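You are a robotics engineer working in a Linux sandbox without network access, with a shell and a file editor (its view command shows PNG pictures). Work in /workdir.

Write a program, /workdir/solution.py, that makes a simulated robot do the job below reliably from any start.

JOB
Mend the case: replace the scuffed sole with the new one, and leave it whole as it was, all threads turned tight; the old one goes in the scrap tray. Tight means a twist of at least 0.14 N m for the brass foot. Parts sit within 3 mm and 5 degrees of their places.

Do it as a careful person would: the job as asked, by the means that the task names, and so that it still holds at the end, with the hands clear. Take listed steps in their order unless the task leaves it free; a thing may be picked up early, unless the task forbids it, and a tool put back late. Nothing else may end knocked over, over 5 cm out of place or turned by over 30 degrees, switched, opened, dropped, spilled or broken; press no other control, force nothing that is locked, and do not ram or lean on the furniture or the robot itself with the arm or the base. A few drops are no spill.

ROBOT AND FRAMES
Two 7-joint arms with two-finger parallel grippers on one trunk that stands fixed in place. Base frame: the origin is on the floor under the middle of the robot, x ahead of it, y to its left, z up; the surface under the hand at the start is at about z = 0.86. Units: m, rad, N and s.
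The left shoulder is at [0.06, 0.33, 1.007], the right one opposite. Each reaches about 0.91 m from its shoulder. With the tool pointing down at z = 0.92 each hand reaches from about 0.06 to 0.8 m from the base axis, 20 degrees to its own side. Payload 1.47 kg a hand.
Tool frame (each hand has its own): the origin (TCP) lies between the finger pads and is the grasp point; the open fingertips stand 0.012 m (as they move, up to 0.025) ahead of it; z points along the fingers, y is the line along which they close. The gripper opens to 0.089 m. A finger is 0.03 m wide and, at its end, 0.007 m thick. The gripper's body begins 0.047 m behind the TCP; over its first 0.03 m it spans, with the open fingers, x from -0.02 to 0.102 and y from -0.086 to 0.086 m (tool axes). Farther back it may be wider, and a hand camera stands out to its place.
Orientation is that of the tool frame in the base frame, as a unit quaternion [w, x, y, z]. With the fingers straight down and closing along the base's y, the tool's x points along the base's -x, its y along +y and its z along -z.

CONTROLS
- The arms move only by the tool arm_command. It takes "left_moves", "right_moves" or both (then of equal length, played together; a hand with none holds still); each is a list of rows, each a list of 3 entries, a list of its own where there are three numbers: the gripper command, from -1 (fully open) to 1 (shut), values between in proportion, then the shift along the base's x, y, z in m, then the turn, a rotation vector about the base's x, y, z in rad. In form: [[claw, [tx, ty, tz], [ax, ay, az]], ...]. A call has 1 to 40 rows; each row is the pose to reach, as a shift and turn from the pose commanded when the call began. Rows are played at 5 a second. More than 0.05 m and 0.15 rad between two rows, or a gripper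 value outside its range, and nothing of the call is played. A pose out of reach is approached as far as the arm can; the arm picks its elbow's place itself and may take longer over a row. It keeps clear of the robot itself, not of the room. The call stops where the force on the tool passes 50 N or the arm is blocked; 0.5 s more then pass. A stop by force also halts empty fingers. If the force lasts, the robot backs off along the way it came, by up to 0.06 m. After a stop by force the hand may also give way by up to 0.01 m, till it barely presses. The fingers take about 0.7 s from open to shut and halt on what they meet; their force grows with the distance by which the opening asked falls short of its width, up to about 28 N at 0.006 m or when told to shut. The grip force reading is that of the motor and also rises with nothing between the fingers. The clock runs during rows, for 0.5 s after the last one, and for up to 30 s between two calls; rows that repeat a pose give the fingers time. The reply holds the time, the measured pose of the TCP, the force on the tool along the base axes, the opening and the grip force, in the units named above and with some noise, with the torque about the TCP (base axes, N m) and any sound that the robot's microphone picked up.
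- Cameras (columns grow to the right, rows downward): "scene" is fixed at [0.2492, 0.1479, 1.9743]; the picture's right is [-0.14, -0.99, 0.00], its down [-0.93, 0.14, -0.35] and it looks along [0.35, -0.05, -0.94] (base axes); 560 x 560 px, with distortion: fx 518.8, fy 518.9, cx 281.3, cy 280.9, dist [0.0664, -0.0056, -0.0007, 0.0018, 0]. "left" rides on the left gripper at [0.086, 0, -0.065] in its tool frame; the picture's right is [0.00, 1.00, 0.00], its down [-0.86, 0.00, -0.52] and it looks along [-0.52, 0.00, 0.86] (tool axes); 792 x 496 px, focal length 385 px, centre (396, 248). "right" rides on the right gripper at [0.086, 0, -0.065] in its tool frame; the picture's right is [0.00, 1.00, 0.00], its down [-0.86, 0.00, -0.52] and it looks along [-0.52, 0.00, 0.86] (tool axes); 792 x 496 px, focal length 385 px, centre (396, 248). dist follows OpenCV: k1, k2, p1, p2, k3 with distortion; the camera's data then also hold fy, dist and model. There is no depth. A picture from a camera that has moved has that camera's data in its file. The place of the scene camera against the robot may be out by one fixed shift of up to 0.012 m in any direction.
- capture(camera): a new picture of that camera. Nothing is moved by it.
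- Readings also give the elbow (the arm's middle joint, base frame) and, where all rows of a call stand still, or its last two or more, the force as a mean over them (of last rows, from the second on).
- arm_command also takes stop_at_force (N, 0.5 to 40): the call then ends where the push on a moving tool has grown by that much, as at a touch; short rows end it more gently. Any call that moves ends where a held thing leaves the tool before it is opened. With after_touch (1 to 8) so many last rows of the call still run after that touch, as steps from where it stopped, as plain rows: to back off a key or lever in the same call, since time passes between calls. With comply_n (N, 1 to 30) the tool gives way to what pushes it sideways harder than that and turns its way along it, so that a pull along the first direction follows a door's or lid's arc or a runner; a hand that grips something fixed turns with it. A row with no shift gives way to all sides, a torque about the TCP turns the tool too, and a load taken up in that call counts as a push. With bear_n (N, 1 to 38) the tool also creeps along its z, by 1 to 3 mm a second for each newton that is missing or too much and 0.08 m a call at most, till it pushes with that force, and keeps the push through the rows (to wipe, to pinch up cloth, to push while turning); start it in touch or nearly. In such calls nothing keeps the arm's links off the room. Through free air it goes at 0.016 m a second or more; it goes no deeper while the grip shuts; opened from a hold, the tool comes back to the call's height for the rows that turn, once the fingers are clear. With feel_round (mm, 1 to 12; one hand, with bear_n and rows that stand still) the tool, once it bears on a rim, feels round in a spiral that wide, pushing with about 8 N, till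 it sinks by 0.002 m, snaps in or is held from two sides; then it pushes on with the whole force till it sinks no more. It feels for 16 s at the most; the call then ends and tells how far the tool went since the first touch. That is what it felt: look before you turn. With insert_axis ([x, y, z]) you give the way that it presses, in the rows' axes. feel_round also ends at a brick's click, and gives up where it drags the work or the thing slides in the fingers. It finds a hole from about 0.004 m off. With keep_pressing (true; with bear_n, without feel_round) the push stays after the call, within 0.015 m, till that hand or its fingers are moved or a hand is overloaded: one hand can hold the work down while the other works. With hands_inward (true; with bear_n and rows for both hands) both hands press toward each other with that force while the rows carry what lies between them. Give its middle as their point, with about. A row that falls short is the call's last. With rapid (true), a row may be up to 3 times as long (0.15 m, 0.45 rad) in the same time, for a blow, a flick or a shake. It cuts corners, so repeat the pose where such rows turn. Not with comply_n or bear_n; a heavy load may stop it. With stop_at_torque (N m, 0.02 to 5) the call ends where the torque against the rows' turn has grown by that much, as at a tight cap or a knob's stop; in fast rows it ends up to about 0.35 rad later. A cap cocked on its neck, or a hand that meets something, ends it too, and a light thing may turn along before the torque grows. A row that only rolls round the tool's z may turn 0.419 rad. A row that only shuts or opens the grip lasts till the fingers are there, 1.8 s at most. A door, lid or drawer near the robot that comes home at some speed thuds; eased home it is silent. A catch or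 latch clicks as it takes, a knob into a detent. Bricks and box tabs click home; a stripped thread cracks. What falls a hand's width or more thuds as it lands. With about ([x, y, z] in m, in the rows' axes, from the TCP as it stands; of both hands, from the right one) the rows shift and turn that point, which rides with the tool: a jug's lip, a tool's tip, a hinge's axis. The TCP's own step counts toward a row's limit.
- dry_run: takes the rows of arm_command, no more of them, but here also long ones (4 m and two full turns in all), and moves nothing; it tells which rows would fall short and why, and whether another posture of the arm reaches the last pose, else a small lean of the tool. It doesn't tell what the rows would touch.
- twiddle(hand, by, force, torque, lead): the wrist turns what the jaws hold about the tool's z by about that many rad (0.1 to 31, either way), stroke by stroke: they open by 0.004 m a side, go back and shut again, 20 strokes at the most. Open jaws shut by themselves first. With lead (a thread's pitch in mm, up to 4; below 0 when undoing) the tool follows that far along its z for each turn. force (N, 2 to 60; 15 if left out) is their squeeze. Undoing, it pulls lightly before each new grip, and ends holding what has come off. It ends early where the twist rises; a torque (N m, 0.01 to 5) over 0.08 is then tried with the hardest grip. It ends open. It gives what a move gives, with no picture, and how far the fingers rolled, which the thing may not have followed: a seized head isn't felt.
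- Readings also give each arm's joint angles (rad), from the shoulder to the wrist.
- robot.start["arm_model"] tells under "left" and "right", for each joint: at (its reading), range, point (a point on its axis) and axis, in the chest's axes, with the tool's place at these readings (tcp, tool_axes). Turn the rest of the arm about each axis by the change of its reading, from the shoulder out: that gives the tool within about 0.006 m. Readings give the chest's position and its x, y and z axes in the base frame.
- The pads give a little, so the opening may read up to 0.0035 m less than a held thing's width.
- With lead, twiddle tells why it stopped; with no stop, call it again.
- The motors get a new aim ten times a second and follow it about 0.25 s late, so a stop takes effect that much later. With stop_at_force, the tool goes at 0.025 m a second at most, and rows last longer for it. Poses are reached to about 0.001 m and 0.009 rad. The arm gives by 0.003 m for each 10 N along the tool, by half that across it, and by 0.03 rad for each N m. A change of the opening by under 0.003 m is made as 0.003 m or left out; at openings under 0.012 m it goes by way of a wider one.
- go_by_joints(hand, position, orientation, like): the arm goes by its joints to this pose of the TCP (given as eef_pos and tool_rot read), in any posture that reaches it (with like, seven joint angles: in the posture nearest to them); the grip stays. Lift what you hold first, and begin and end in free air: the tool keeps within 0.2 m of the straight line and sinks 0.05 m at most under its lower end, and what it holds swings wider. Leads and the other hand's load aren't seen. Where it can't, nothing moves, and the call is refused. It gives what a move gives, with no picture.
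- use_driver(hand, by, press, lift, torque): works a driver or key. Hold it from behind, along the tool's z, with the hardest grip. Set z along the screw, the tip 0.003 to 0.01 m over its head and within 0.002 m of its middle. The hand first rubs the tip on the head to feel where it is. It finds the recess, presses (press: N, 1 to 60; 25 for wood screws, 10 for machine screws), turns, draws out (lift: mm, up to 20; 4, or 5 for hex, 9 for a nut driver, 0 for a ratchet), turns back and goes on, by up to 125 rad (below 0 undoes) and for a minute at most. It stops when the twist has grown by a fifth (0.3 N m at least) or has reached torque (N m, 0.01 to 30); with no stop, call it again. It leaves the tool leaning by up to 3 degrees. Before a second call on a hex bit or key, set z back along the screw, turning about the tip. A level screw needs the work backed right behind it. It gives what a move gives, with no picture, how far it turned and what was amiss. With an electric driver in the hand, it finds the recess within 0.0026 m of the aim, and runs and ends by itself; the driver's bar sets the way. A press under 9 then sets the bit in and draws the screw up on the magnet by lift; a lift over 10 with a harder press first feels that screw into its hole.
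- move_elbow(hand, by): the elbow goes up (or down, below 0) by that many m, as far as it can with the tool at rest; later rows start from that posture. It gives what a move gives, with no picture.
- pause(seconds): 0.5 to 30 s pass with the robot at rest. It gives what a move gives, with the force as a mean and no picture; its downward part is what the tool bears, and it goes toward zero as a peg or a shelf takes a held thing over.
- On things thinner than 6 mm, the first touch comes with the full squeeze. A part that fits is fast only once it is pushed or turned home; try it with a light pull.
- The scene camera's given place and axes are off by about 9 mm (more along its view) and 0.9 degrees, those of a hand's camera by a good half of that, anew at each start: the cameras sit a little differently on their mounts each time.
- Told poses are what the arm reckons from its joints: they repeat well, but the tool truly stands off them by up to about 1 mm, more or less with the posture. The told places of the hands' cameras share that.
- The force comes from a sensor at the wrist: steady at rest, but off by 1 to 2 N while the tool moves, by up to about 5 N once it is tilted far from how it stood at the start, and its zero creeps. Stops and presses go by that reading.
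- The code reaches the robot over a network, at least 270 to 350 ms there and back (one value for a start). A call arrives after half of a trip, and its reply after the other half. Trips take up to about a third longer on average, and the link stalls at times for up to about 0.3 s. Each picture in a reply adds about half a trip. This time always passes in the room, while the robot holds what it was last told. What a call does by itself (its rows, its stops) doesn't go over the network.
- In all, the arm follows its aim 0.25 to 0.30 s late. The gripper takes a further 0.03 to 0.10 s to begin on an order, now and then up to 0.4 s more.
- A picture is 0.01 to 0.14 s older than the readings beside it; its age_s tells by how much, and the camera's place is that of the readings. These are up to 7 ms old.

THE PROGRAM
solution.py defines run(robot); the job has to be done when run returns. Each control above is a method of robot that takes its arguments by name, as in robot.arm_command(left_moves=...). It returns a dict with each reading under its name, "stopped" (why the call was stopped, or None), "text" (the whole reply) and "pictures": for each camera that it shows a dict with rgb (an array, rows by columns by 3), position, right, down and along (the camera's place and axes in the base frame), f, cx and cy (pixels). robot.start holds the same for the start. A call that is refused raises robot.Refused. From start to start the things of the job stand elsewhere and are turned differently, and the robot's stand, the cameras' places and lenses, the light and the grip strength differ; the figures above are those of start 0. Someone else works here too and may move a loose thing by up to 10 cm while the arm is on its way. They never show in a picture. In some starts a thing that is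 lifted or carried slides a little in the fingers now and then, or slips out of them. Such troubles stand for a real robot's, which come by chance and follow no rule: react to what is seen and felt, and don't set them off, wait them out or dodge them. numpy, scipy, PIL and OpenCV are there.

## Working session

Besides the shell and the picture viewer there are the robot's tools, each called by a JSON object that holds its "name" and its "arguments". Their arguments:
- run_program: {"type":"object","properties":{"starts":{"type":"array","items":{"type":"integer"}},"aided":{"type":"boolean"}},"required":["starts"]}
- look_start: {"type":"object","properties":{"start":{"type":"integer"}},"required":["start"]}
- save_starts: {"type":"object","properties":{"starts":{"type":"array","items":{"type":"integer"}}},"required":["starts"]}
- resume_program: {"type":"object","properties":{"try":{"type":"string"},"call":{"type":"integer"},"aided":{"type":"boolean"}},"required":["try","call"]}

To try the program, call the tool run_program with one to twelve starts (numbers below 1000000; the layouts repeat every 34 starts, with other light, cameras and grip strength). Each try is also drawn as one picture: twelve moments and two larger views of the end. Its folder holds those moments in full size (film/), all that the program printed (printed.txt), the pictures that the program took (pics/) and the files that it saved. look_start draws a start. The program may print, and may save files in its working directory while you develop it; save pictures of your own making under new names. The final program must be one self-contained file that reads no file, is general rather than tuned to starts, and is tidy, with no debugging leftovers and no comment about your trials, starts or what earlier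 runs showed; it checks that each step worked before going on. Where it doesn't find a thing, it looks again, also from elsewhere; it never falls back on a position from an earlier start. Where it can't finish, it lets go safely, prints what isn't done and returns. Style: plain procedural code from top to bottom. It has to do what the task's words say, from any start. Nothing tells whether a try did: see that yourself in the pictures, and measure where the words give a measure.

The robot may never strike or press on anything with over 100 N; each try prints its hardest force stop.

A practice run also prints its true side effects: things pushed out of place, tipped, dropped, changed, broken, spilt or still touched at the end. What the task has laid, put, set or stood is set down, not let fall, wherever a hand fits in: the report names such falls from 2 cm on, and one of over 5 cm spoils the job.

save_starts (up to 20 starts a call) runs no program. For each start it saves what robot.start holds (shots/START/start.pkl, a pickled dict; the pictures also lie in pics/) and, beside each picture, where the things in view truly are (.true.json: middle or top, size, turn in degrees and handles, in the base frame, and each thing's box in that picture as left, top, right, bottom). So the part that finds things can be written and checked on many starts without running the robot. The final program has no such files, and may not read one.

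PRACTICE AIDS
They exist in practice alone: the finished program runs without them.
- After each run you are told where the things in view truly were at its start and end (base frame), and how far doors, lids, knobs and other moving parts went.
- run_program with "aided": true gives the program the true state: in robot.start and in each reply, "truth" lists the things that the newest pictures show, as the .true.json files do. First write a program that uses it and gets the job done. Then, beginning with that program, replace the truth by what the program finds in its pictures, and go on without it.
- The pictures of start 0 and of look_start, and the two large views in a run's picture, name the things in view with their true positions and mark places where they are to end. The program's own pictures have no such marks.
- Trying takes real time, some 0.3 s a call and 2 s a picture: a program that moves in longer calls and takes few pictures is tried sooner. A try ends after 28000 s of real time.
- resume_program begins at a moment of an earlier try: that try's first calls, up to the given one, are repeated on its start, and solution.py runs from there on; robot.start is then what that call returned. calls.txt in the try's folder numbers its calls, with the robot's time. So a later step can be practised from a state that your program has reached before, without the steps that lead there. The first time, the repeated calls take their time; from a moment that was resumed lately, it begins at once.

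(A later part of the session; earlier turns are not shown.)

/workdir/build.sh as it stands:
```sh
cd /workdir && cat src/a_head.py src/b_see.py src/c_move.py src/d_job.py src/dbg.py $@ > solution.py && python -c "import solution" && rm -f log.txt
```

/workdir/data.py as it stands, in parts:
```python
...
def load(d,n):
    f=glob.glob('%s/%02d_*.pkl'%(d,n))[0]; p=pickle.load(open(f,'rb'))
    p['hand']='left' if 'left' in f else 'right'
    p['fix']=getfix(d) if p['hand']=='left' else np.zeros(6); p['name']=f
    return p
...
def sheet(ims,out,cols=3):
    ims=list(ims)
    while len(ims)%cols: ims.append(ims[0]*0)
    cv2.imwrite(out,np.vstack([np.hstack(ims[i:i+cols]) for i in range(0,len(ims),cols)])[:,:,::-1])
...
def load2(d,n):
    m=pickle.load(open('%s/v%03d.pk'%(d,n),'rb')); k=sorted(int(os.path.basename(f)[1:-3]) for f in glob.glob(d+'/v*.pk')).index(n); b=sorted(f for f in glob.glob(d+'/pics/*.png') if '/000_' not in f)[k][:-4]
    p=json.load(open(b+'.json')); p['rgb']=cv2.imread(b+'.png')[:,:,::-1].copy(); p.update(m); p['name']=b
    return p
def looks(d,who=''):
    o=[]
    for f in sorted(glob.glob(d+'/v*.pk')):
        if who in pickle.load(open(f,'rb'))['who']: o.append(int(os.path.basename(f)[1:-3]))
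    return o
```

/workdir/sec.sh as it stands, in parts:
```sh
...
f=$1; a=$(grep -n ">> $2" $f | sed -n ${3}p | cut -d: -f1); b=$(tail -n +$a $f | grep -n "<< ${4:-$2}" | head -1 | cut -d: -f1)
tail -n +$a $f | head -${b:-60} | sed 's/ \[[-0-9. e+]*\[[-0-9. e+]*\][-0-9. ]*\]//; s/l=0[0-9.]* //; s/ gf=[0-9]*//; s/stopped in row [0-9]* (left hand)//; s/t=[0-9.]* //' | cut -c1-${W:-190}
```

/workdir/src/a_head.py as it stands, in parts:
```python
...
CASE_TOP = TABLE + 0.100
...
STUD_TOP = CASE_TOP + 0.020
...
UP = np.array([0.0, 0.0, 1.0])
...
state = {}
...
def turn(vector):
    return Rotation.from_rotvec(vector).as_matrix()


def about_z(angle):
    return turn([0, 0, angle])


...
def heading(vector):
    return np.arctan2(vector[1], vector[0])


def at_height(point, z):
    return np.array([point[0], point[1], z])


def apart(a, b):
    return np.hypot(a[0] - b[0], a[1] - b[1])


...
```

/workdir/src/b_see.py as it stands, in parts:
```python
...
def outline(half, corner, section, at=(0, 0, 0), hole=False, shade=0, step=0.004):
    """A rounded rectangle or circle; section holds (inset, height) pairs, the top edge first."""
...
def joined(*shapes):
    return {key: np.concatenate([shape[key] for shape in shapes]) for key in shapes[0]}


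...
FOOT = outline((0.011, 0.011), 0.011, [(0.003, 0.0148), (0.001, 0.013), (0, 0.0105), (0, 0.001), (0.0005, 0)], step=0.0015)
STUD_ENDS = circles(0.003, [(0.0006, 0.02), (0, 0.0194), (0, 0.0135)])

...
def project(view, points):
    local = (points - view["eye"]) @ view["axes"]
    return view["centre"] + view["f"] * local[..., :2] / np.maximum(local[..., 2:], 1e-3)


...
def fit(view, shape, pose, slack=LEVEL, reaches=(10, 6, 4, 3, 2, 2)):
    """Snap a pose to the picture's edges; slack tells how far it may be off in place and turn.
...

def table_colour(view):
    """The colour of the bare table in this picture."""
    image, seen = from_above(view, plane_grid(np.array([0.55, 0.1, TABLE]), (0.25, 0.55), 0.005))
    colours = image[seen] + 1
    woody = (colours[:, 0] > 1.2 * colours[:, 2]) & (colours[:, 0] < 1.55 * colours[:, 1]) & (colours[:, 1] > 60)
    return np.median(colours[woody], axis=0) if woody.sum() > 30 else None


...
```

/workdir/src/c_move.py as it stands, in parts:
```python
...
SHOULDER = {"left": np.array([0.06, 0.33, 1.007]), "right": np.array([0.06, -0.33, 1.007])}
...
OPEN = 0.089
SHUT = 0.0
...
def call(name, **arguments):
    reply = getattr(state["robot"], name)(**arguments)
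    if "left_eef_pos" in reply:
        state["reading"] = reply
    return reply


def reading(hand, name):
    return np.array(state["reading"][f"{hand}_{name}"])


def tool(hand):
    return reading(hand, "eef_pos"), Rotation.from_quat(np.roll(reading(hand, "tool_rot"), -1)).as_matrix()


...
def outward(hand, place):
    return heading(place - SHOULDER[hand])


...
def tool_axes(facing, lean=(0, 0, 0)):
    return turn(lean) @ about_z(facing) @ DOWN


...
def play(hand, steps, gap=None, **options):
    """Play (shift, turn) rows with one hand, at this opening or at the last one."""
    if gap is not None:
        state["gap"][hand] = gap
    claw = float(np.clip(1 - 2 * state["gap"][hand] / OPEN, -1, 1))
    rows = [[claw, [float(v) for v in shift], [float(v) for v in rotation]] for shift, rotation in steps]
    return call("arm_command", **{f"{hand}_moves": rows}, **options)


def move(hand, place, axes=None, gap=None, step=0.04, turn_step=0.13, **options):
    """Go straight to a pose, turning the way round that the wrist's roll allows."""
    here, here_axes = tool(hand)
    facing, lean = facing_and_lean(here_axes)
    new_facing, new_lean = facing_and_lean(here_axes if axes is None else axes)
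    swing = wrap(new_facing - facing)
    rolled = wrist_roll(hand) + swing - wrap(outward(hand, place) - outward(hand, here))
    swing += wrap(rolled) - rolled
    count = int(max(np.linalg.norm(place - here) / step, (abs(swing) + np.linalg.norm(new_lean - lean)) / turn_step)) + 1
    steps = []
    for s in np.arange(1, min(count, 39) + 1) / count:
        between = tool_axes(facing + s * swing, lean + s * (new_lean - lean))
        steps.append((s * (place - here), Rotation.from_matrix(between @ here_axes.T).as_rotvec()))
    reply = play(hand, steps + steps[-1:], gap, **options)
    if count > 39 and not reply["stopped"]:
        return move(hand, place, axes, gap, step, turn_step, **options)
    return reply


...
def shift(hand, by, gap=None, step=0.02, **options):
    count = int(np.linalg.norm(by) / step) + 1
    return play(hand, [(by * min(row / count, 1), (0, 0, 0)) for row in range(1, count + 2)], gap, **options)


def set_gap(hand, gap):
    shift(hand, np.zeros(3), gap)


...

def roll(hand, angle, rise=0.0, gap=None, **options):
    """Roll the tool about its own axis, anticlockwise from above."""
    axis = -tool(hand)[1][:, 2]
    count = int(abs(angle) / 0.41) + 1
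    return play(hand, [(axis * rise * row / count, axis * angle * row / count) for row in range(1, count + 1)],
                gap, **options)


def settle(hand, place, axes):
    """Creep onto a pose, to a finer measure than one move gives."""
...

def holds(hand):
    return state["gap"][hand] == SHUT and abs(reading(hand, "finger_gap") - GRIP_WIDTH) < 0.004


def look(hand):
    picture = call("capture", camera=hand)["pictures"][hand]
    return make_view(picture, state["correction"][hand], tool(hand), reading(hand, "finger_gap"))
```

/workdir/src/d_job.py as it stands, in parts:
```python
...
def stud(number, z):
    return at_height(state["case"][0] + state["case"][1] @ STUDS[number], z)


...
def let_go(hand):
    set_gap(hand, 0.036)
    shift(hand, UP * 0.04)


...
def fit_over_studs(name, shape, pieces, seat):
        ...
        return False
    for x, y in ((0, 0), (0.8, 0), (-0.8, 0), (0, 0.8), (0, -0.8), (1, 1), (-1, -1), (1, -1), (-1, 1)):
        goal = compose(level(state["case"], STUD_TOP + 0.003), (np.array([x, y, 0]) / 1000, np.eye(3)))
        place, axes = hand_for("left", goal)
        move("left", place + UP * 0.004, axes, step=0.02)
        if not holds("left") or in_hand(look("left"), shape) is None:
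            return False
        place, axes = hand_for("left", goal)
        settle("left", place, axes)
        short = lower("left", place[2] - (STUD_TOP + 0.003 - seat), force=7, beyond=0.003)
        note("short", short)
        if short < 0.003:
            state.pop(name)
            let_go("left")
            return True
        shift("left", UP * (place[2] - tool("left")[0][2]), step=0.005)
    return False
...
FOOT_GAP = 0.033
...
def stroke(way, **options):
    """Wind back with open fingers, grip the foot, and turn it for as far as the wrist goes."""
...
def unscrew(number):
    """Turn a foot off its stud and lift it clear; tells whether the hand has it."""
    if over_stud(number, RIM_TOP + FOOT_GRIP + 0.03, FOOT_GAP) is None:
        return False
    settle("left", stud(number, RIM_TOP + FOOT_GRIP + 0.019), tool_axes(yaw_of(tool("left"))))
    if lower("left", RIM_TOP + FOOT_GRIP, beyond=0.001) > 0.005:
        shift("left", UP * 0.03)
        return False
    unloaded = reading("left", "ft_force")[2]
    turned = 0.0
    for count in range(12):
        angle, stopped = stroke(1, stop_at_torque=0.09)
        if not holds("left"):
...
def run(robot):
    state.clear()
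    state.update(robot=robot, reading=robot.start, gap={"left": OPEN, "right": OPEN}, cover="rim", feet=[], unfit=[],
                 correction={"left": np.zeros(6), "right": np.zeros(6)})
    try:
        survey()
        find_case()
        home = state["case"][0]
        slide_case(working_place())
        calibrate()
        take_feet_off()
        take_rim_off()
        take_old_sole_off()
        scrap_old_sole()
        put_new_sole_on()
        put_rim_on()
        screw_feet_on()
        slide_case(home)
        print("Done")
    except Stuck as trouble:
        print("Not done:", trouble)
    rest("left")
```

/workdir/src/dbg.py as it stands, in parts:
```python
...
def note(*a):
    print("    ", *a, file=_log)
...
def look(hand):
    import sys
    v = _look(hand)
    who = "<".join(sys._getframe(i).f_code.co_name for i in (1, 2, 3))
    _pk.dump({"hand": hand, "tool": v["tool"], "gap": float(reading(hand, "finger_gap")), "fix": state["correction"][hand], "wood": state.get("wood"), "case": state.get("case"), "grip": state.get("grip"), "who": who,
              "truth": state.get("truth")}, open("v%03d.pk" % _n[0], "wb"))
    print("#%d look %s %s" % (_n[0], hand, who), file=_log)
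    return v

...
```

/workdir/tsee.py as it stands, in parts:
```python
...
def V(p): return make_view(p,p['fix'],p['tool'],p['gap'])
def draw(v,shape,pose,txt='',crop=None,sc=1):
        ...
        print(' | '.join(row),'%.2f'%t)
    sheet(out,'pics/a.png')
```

```bash
cd /workdir && f=runs/010_start22/log.txt; c(){ sed 's/ \[[-0-9. e+]*\[[-0-9. e+]*\][-0-9. ]*\]//; s/l=0[0-9.]* //; s/ T=\[[^]]*\]//' | cut -c1-${1:-200}; }; sed -n '567,577p' $f | c 330; echo ...; sed -n '118,186p' $f | grep -E "torque|twiddle" | c 175 | head -16; grep -n "^<<" $f | grep False | cut -c1-40; grep "^<<" runs/010_start32/log.txt | grep False | cut -c1-40
```

```text
#437 t=868.4 l 4r -> p=[311.7 515.7 886.3] f=-45.39 F=[-0.1, 0.0, -0.2] gap=0.0357 gf=0 j7=-0.76  
#438 t=870.1 l 2r -> p=[311.6 516.  886.3] f=-45.18 F=[-0.2, 0.1, -0.3] gap=0.0213 gf=28 j7=-0.76  
#439 t=872.5 l 8r{'_force': 9} -> p=[311.5 515.8 906.2] f=-45.18 F=[0.0, 0.0, -0.9] gap=0.0213 gf=28 j7=-0.77  
<< pick_foot True case 519 69 920 -98/0; new 524 68 974 82/0; rim 524 68 968 -97/0; foot 370 460 868 42/0; foot 380 519 868 68/0; foot 311 515 888 28/0; foot 361 380 868 -47/0; scu 669 -277 878 83/0
>> start_foot
#440 t=874.4 l 5r -> p=[ 311.5  515.3 1049.8] f=-45.18 F=[0.0, -0.1, -0.7] gap=0.0213 gf=28 j7=-0.81  
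#441 t=877.3 l 12r -> p=[ 456.3  220.1 1050.7] f=-26.13 F=[-0.1, -0.3, 0.0] gap=0.0000 gf=23 j7=-0.09 stopped in row 10 (left hand): the held thing left the tool; the commanded pose is now the measured one heard: thud
#442 t=878.7 l 3r -> p=[ 487.4  155.6 1049.6] f=-22.15 F=[-0.4, -0.1, -0.1] gap=0.0000 gf=23 j7=0.02  
#443 t=880.0 l 2r -> p=[ 487.2  156.  1029.2] f=-22.15 F=[-0.2, -0.2, -0.4] gap=0.0000 gf=23 j7=0.02  
#444 look left look<over_stud<start_foot
     over stud [-0.21  0.76] 0.99 0.47
...
#88 t=174.0 l twiddle {'by': -1.0, 'force': 45, 'torque': 0.35, 'lead': -1.0} -> p=[558.6 -18.2 998.8] f=-133.84 F=[-0.2, -0.1, -0.1] gap=0.0327 gf=0 j7=-1.64  fingers rolled:
#92 t=179.5 l 14r{'torque': 0.09} -> p=[558.6 -18.4 999.1] f=-173.69 F=[-0.2, -0.5, 0.1] gap=0.0216 gf=27 j7=-2.30 stopped in row 3 (left hand): the torque grew by the amount 
#94 t=188.6 l twiddle {'by': -1.0, 'force': 45, 'torque': 0.35, 'lead': -1.0} -> p=[558.3 -18.8 998.9] f=-116.50 F=[-0.4, 0.1, 0.1] gap=0.0324 gf=0 j7=-1.33  fingers rolled: -
#98 t=194.3 l 14r{'torque': 0.09} -> p=[558.6 -18.7 999.5] f=166.56 F=[-0.5, -0.1, 0.2] gap=0.0219 gf=28 j7=-2.61 stopped in row 2 (left hand): the torque grew by the amount a
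#100 t=202.8 l twiddle {'by': -1.0, 'force': 45, 'torque': 0.35, 'lead': -1.0} -> p=[558.7 -18.4 999.3] f=-136.46 F=[-0.4, 0.0, -0.1] gap=0.0327 gf=0 j7=-1.66  fingers rolled:
#104 t=208.1 l 14r{'torque': 0.09} -> p=[559.1 -18.9 999.4] f=162.05 F=[-0.1, -0.5, 0.0] gap=0.0219 gf=28 j7=-2.68 stopped in row 2 (left hand): the torque grew by the amount 
#106 t=216.5 l twiddle {'by': -1.0, 'force': 45, 'torque': 0.35, 'lead': -1.0} -> p=[558.8 -18.6 999.3] f=-140.85 F=[-0.3, -0.3, 0.2] gap=0.0339 gf=0 j7=-1.73  fingers rolled:
#110 t=221.9 l 14r{'torque': 0.09} -> p=[559.1 -19.  999.7] f=162.28 F=[-0.3, -1.0, 0.1] gap=0.0219 gf=27 j7=-2.68 stopped in row 2 (left hand): the torque grew by the amount 
#112 t=231.2 l twiddle {'by': -1.0, 'force': 45, 'torque': 0.35, 'lead': -1.0} -> p=[558.4 -19.  999.5] f=-140.74 F=[-0.4, -0.1, 0.1] gap=0.0336 gf=0 j7=-1.73  fingers rolled:
#116 t=236.7 l 14r{'torque': 0.09} -> p=[558.8 -18.9 999.9] f=161.00 F=[0.1, -0.2, 0.0] gap=0.0219 gf=27 j7=-2.70 stopped in row 2 (left hand): the torque grew by the amount a
#118 t=246.1 l twiddle {'by': -1.0, 'force': 45, 'torque': 0.35, 'lead': -1.0} -> p=[558.5 -19.  999.8] f=-141.57 F=[-0.2, -0.2, 0.0] gap=0.0336 gf=0 j7=-1.74  fingers rolled:
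#122 t=251.3 l 14r{'torque': 0.09} -> p=[ 558.7  -18.8 1000.1] f=161.24 F=[-0.5, -0.4, 0.1] gap=0.0219 gf=28 j7=-2.69 stopped in row 2 (left hand): the torque grew by the amou
#124 t=259.8 l twiddle {'by': -1.0, 'force': 45, 'torque': 0.35, 'lead': -1.0} -> p=[559.  -18.5 999.8] f=-141.72 F=[-0.3, -0.3, 0.0] gap=0.0336 gf=0 j7=-1.74  fingers rolled:
#128 t=265.1 l 14r{'torque': 0.09} -> p=[558.1 -18.8 999.8] f=161.36 F=[-0.4, -0.3, -0.1] gap=0.0219 gf=28 j7=-2.68 stopped in row 2 (left hand): the torque grew by the amount
#130 t=274.4 l twiddle {'by': -1.0, 'force': 45, 'torque': 0.35, 'lead': -1.0} -> p=[558.  -19.3 999.6] f=-141.46 F=[-0.3, -0.2, -0.1] gap=0.0336 gf=0 j7=-1.73  fingers rolled
#134 t=279.9 l 14r{'torque': 0.09} -> p=[ 558.9  -19.2 1000. ] f=161.36 F=[-0.6, 0.0, 0.4] gap=0.0219 gf=28 j7=-2.68 stopped in row 2 (left hand): the torque grew by the amoun
187:<< unscrew False case 518 70 920 -98
418:<< put_down False case 519 70 920 -9
443:<< pick_sole False case 519 70 920 -
578:<< start_foot False case 519 69 920 
<< unscrew False case 547 111 920 -93/0;
<< pick_sole False case 547 111 920 -93/
<< pick_sole False case 547 111 920 -93/
```

```bash
cd /workdir && cat > t5.py <<'E'
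from tsee import *
out=[]
STUD=outline((0.003,0.003),0.003,[(0.0006,0.02),(0,0.0194),(0,0.0135)],step=0.0006)
for d in sorted(glob.glob('runs/010*')):
    for n in looks(d,'start_foot')[-4:]:
        p=load2(d,n); v=V(p); state['case']=p['case']; k=min(range(4),key=lambda k:apart(stud(k,0),p['tool'][0]))
        s0=stud(k,CASE_TOP); f=fit(v,STUD,(s0,np.eye(3)),(0.001,0.001,1e-5,1e-4,1e-4,1e-4),(6,5,4,3,2,2))
        u=project(v,s0+UP*.016).astype(int); im=draw(v,STUD,f[0],sc=4)[4*u[1]-130:4*u[1]+130,4*u[0]-130:4*u[0]+130].copy()
        cv2.putText(im,'%s %.2f'%(np.round((f[0][0]-s0)[:2]*1000,1),f[1]),(3,15),0,.5,(255,255,0)); out.append(im)
sheet(out,'pics/a.png',6)
E
python t5.py; grep -n "look<over_stud<start_foot" runs/010_start9/log.txt | head -1; tail -3 runs/010_start22/calls.txt
```

```text
460:#353 look left look<over_stud<start_foot
555 1273.0 s arm_command
556 1273.4 s capture
557 1276.2 s arm_command
```

View /workdir/pics/a.png

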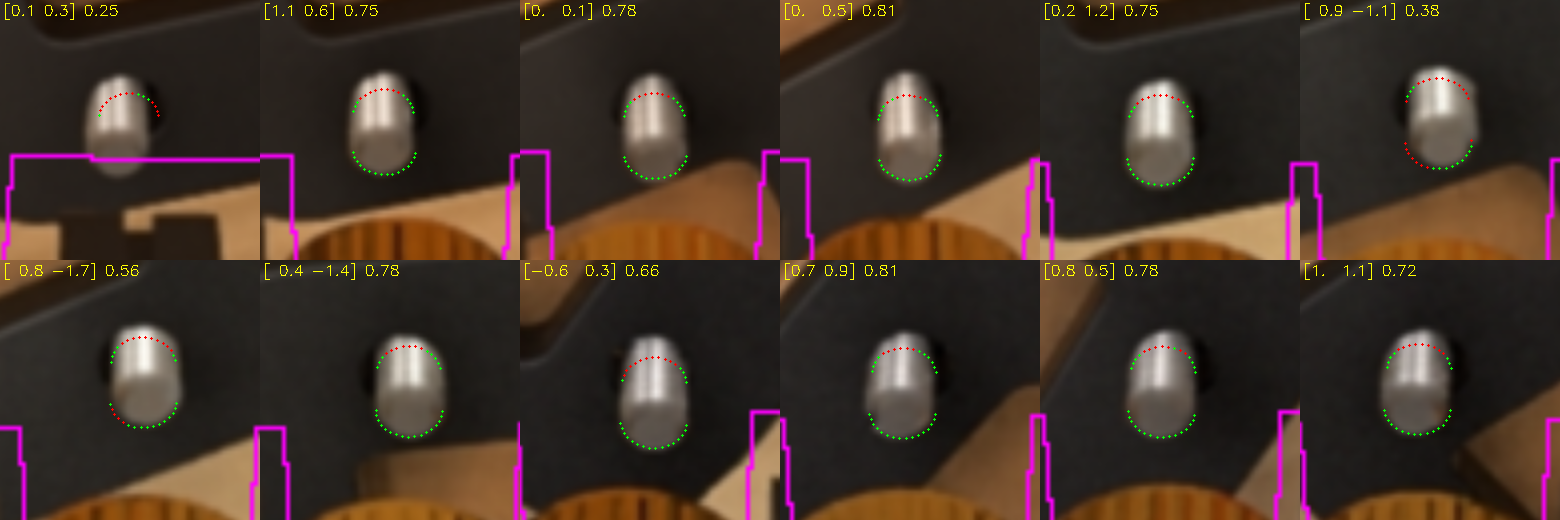

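```bash
cd /workdir && python - <<'E'
s=open('src/c_move.py').read()
s=s.replace('''    if "left_eef_pos" in reply:
        state["reading"] = reply
    return reply
''','''    if "left_eef_pos" in reply:
        state["reading"] = reply
    if "hand" in arguments:
        state["aim"][arguments["hand"]] = tool(arguments["hand"])
    return reply
''')
s=s.replace('''    return call("arm_command", **{f"{hand}_moves": rows}, **options)
''','''    reply = call("arm_command", **{f"{hand}_moves": rows}, **options)
    # Rows count from the commanded pose, which the readings only scatter round.
    place, axes = state["aim"][hand][0] + steps[-1][0], turn(steps[-1][1]) @ state["aim"][hand][1]
    off, twist = tool(hand)[0] - place, Rotation.from_matrix(tool(hand)[1] @ axes.T).as_rotvec()
    note("aim off", np.round(off * 1000, 1), np.round(np.degrees(twist), 1))
    share = 1 if reply["stopped"] or "bear_n" in options or np.linalg.norm(off) > 0.004 or np.linalg.norm(twist) > 0.04 else 0.2
    state["aim"][hand] = place + share * off, turn(share * twist) @ axes
    return reply
''')
s=s.replace('''    here, here_axes = tool(hand)
    facing, lean''','''    here, here_axes = state["aim"][hand]
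    facing, lean''')
a=s.index('def roll('); b=s.index('def holds(')
s=s[:a]+'''def roll(hand, angle, rise=0.0, gap=None, **options):
    """Roll the tool about its own axis, anticlockwise from above, starting gently."""
    axis = -state["aim"][hand][1][:, 2]
    done = np.cumsum(np.minimum(0.1 * np.arange(1, 41), 0.41))
    shares = [*(done[done < abs(angle)] / abs(angle)), 1]
    return play(hand, [(axis * rise * share, axis * angle * share) for share in shares], gap, **options)


'''+s[b:]
open('src/c_move.py','w').write(s)
s=open('src/b_see.py').read()
a=s.index('STUD_ENDS'); b=s.index('\n',a)
s=s[:a]+'''

def stud_end():
    """What shows of a stud above the rim to a camera on its +x side."""
    rings = [outline((0.003, 0.003), 0.003, section, shade=1, step=0.0006) for section in
             [[(0.0006, 0.02), (0, 0.0194)]] + [[(0, z)] for z in np.linspace(0.0145, 0.0185, 6)]]
    keep = [rings[0]["out"][:, 0] < 0] + [abs(ring["out"][:, 0]) < 0.12 for ring in rings[1:]]
    return joined(*[{key: values[kept] for key, values in ring.items()} for ring, kept in zip(rings, keep)])


STUD = stud_end()'''+s[b:]
s=s.replace('''def table_colour(''','''def stud_near(view, place):
    """Where the stud that should stand at this place on the case truly is, or None."""
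    axes = about_z(heading(view["eye"] - place))
    fits = [fit(view, STUD, (place + [x, y, 0], axes), (0.001, 0.001, 1e-5, 1e-4, 1e-4, 1e-4), (5, 4, 3, 2, 2))
            for x in (0, -0.0014, 0.0014) for y in (0, -0.0014, 0.0014)]
    (found, _), on_edge, in_sight = max(fits, key=lambda result: result[1] * result[2])
    note("stud", np.round((found - place)[:2] * 1000, 2), round(on_edge, 2), round(in_sight, 2))
    return found if on_edge * in_sight > 0.7 else None


def table_colour(''')
open('src/b_see.py','w').write(s)
s=open('src/d_job.py').read()
s=s.replace('settle("left", place, axes)','move("left", place, axes)').replace('settle("left", stud','move("left", stud')
s=s.replace('''correction={"left": np.zeros(6), "right": np.zeros(6)})
''','''correction={"left": np.zeros(6), "right": np.zeros(6)})
    state["aim"] = {hand: tool(hand) for hand in SHOULDER}
''')
open('src/d_job.py','w').write(s)
s=open('src/dbg.py').read()
s=s.replace('''"truth": state.get("truth")}''','''"truth": state.get("truth"), "state": {a: b for a, b in state.items() if a not in ("robot", "reading", "truth", "bare")}}''')
s=s.replace('''    print("#%d look''','''    if "bare" in state and "bare saved" not in globals(): globals()["bare saved"] = _pk.dump(state["bare"], open("bare.pk", "wb"))
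    print("#%d look''')
open('src/dbg.py','w').write(s)
E
cat > src/x1.py <<'E'

def run(robot):
    m = _pk.load(open("/workdir/runs/010_start9/v353.pk", "rb"))
    state.update(robot=robot, reading=robot.start, gap={"left": SHUT, "right": OPEN}, cover="rim", feet=[], unfit=[],
                 correction={"left": m["fix"], "right": np.zeros(6)}, case=m["case"], wood=m["wood"])
    state["aim"] = {hand: tool(hand) for hand in SHOULDER}
    L = "left"; grip = 0.0263; s = stud(0, CASE_TOP); out = outward(L, s)
    def see(a=0):
        move(L, at_height(s, STUD_TOP + grip + 0.022), tool_axes(out + a))
        f = stud_near(look(L), s)
        return s if f is None else f
    est = [see(a) for a in (-2.36, -0.79, 0.79, 2.36)]
    s = np.mean(est, 0); print("views", np.round((np.array(est) - s)[:, :2] * 1000, 2).tolist())
    bias = see() - s; print("bias", np.round(bias * 1000, 2))
    for x, y in ((0, 0), (.5, 0), (-.5, 0), (0, .5), (0, -.5), (1, 0), (-1, 0), (0, 1), (0, -1), (1.5, 0), (0, -1.5), (0, 0)):
        s1 = see() - bias; moved = s1 - s; s = s1
        move(L, at_height(s, STUD_TOP + grip + 0.002) + [x / 1000, y / 1000, 0], tool_axes(out))
        p0 = tool(L)[0] - s; res = []
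        for dz in (0.0045, 0.0015, 0.0015):
            shift(L, -UP * dz, step=0.001); F = reading(L, "ft_force")
            res.append("%.1f:%s" % ((tool(L)[0][2] - grip - STUD_TOP) * 1000, " ".join("%.0f" % v for v in F)))
            if F[2] > 10: break
        print("mv %.1f" % (1000 * np.linalg.norm(moved)), np.round(p0[:2] * 1000, 1), np.round((tool(L)[0] - s)[:2] * 1000, 1), " | ".join(res))
        if (x, y) != (0, 0) or not state.get("again"): shift(L, UP * 0.012, step=0.004)
        state["again"] = True
    for k in range(5):
        a, st = stroke(-1, stop_at_torque=0.12); print("stroke %.1f" % a, bool(st), reading(L, "torque")[2], reading(L, "ft_force"), tool(L)[0][2])
        if st: break
    for t in (0.2, 0.26, 0.32, 0.4):
        set_gap(L, FOOT_GAP)
        r = call("twiddle", hand=L, by=3, force=30, torque=t, lead=1.0); print(t, r.get("fingers rolled"), r["stopped"], r.get("heard"), np.round(tool(L)[0] * 1000, 1))
    let_go(L); look(L)
E
sh build.sh src/x1.py; sed -i 's/^STUD=.*//; s/f=fit(v,STUD.*/f=((stud_near(v,s0) if stud_near(v,s0) is not None else s0,about_z(heading(v["eye"]-s0))),0)/' t5.py; python t5.py | uniq | tr '\n' ';'
```

```text
stud [1.69 0.93] 1.0 0.68;stud [1.3  0.82] 1.0 1.0;stud [0.02 0.1 ] 1.0 1.0;stud [-0.16  0.5 ] 1.0 1.0;stud [0.2  1.26] 1.0 1.0;stud [ 1.09 -1.73] 1.0 1.0;stud [ 0.88 -2.07] 1.0 1.0;stud [ 0.29 -1.37] 1.0 1.0;stud [-0.59  0.35] 1.0 1.0;stud [0.87 1.13] 0.92 1.0;stud [0.79 0.58] 1.0 1.0;stud [1.13 1.33] 1.0 1.0;
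```

{"name": "resume_program", "arguments": {"try": "010_start9", "call": 352, "aided": true}}

```text
start 9: the program ran to its end; ended at 943 s after 120 calls; force stops 0; side effects: none; picture: runs/011_start9/film.png
truly, at the start (base frame, m): green vanity case middle [0.547, 0.143, 0.92], turned -53.0 degrees; new sole middle [0.569, 0.498, 0.882], turned -134.0 degrees; guard rim middle [0.55, 0.146, 0.968], turned -53.0 degrees; brass foot middle [0.463, 0.183, 0.98], turned -53.0 degrees; brass foot middle [0.561, 0.052, 0.98], turned -53.0 degrees; brass foot middle [0.54, 0.24, 0.98], turned -53.0 degrees; brass foot middle [0.637, 0.108, 0.98], turned -53.0 degrees; scuffed sole middle [0.55, 0.146, 0.974], turned -53.0 degrees; scrap tray top [0.588, -0.192, 0.863], turned -60.0 degrees; scrap tray middle [0.588, -0.192, 0.875], turned -60.0 degrees
truly, at the end (base frame, m): green vanity case middle [0.545, 0.148, 0.92], turned -55.0 degrees; new sole middle [0.55, 0.15, 0.974], turned -55.0 degrees; guard rim middle [0.55, 0.15, 0.968], turned 125.0 degrees; brass foot middle [0.285, 0.13, 0.868], turned 167.0 degrees; brass foot middle [0.366, 0.545, 0.868], turned -17.0 degrees; brass foot middle [0.463, 0.191, 0.98], turned -42.0 degrees; brass foot middle [0.27, 0.18, 0.868], turned -116.0 degrees; scuffed sole middle [0.588, -0.192, 0.878], turned -59.0 degrees; scrap tray top [0.588, -0.192, 0.863], turned -60.0 degrees; repair board middle [0.59, 0.467, 0.864], turned -83.0 degrees; scrap tray middle [0.588, -0.192, 0.875], turned -60.0 degrees
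views [[-0.53, -0.39], [0.46, -0.48], [0.63, 0.26], [-0.56, 0.61]]
bias [ 0.36 -0.27 -0.  ]
mv 0.1 [-0.1  0.5] [-0.4 -0.2] -2.2:-0 -0 -0 | -3.6:0 0 -0 | -5.3:-0 -0 -0
mv 0.8 [ 1.1 -0.1] [-0.4 -0.3] -0.7:-2 0 4 | -0.9:-2 1 6 | -5.5:-4 0 2
mv 1.0 [-0.4 -0.2] [-0.7 -0.3] -2.6:-0 0 -0 | -5.0:-0 -0 -1 | -5.0:-1 1 3
mv 0.9 [-0.1  1.4] [-0.4  1.1] -3.0:-2 -2 1 | -4.4:1 -1 -4 | -5.3:-3 2 0
mv 1.2 [-0.2  0.2] [-0.2 -0.4] -3.0:-0 -0 -0 | -4.0:-0 -0 0 | -5.3:-0 0 -0
mv 0.4 [1.8 0. ] [ 1.9 -0.2] 0.0:-2 1 5 | 0.0:-3 2 9 | 0.0:-2 1 10
mv 0.3 [-1.3  0.4] [-0.9  0.1] -1.8:1 -0 0 | -3.2:0 -0 0 | -5.5:-0 0 0
mv 1.6 [-0.   1.4] [-0.1  1.2] -0.2:-2 1 5 | -0.2:-2 2 7 | -0.2:-4 2 11
mv 0.1 [ 0.1 -1.2] [-0.4 -0.5] -0.8:-2 1 5 | -5.2:-1 1 -2 | -5.2:-3 2 -0
mv 0.8 [2.  0.4] [2.1 0.1] -0.2:-2 1 4 | -0.2:-3 2 8 | -0.2:-4 3 11
mv 0.2 [-0.3 -1.7] [ 0.1 -2. ] -0.1:-1 1 4 | -0.1:-3 2 8 | -0.1:-3 2 11
mv 0.1 [0.6 0.2] [-0.   0.1] -2.4:0 -1 -0 | -3.7:-0 0 0 | -5.2:-1 0 -1
stroke 4.8 False 0.01 [-0.1  0.4  0.4] 1.0005
stroke 4.4 False -0.01 [-0.7  3.   4. ] 1.0001
stroke 4.4 False 0.01 [-0.9  2.2  3.6] 0.9992
stroke 3.3 True -0.09 [-0.7 -1.   0.4] 0.9984
0.2 0.017 the twist at the wrist rose to the torque asked for None [462.2 188.2 998.5]
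0.26 0.489 the twist at the wrist rose to the torque asked for None [463.2 187.9 998.3]
0.32 3.002 None None [462.8 189.6 998. ]
0.4 3.002 None None [464.4 190.4 997.7]
```

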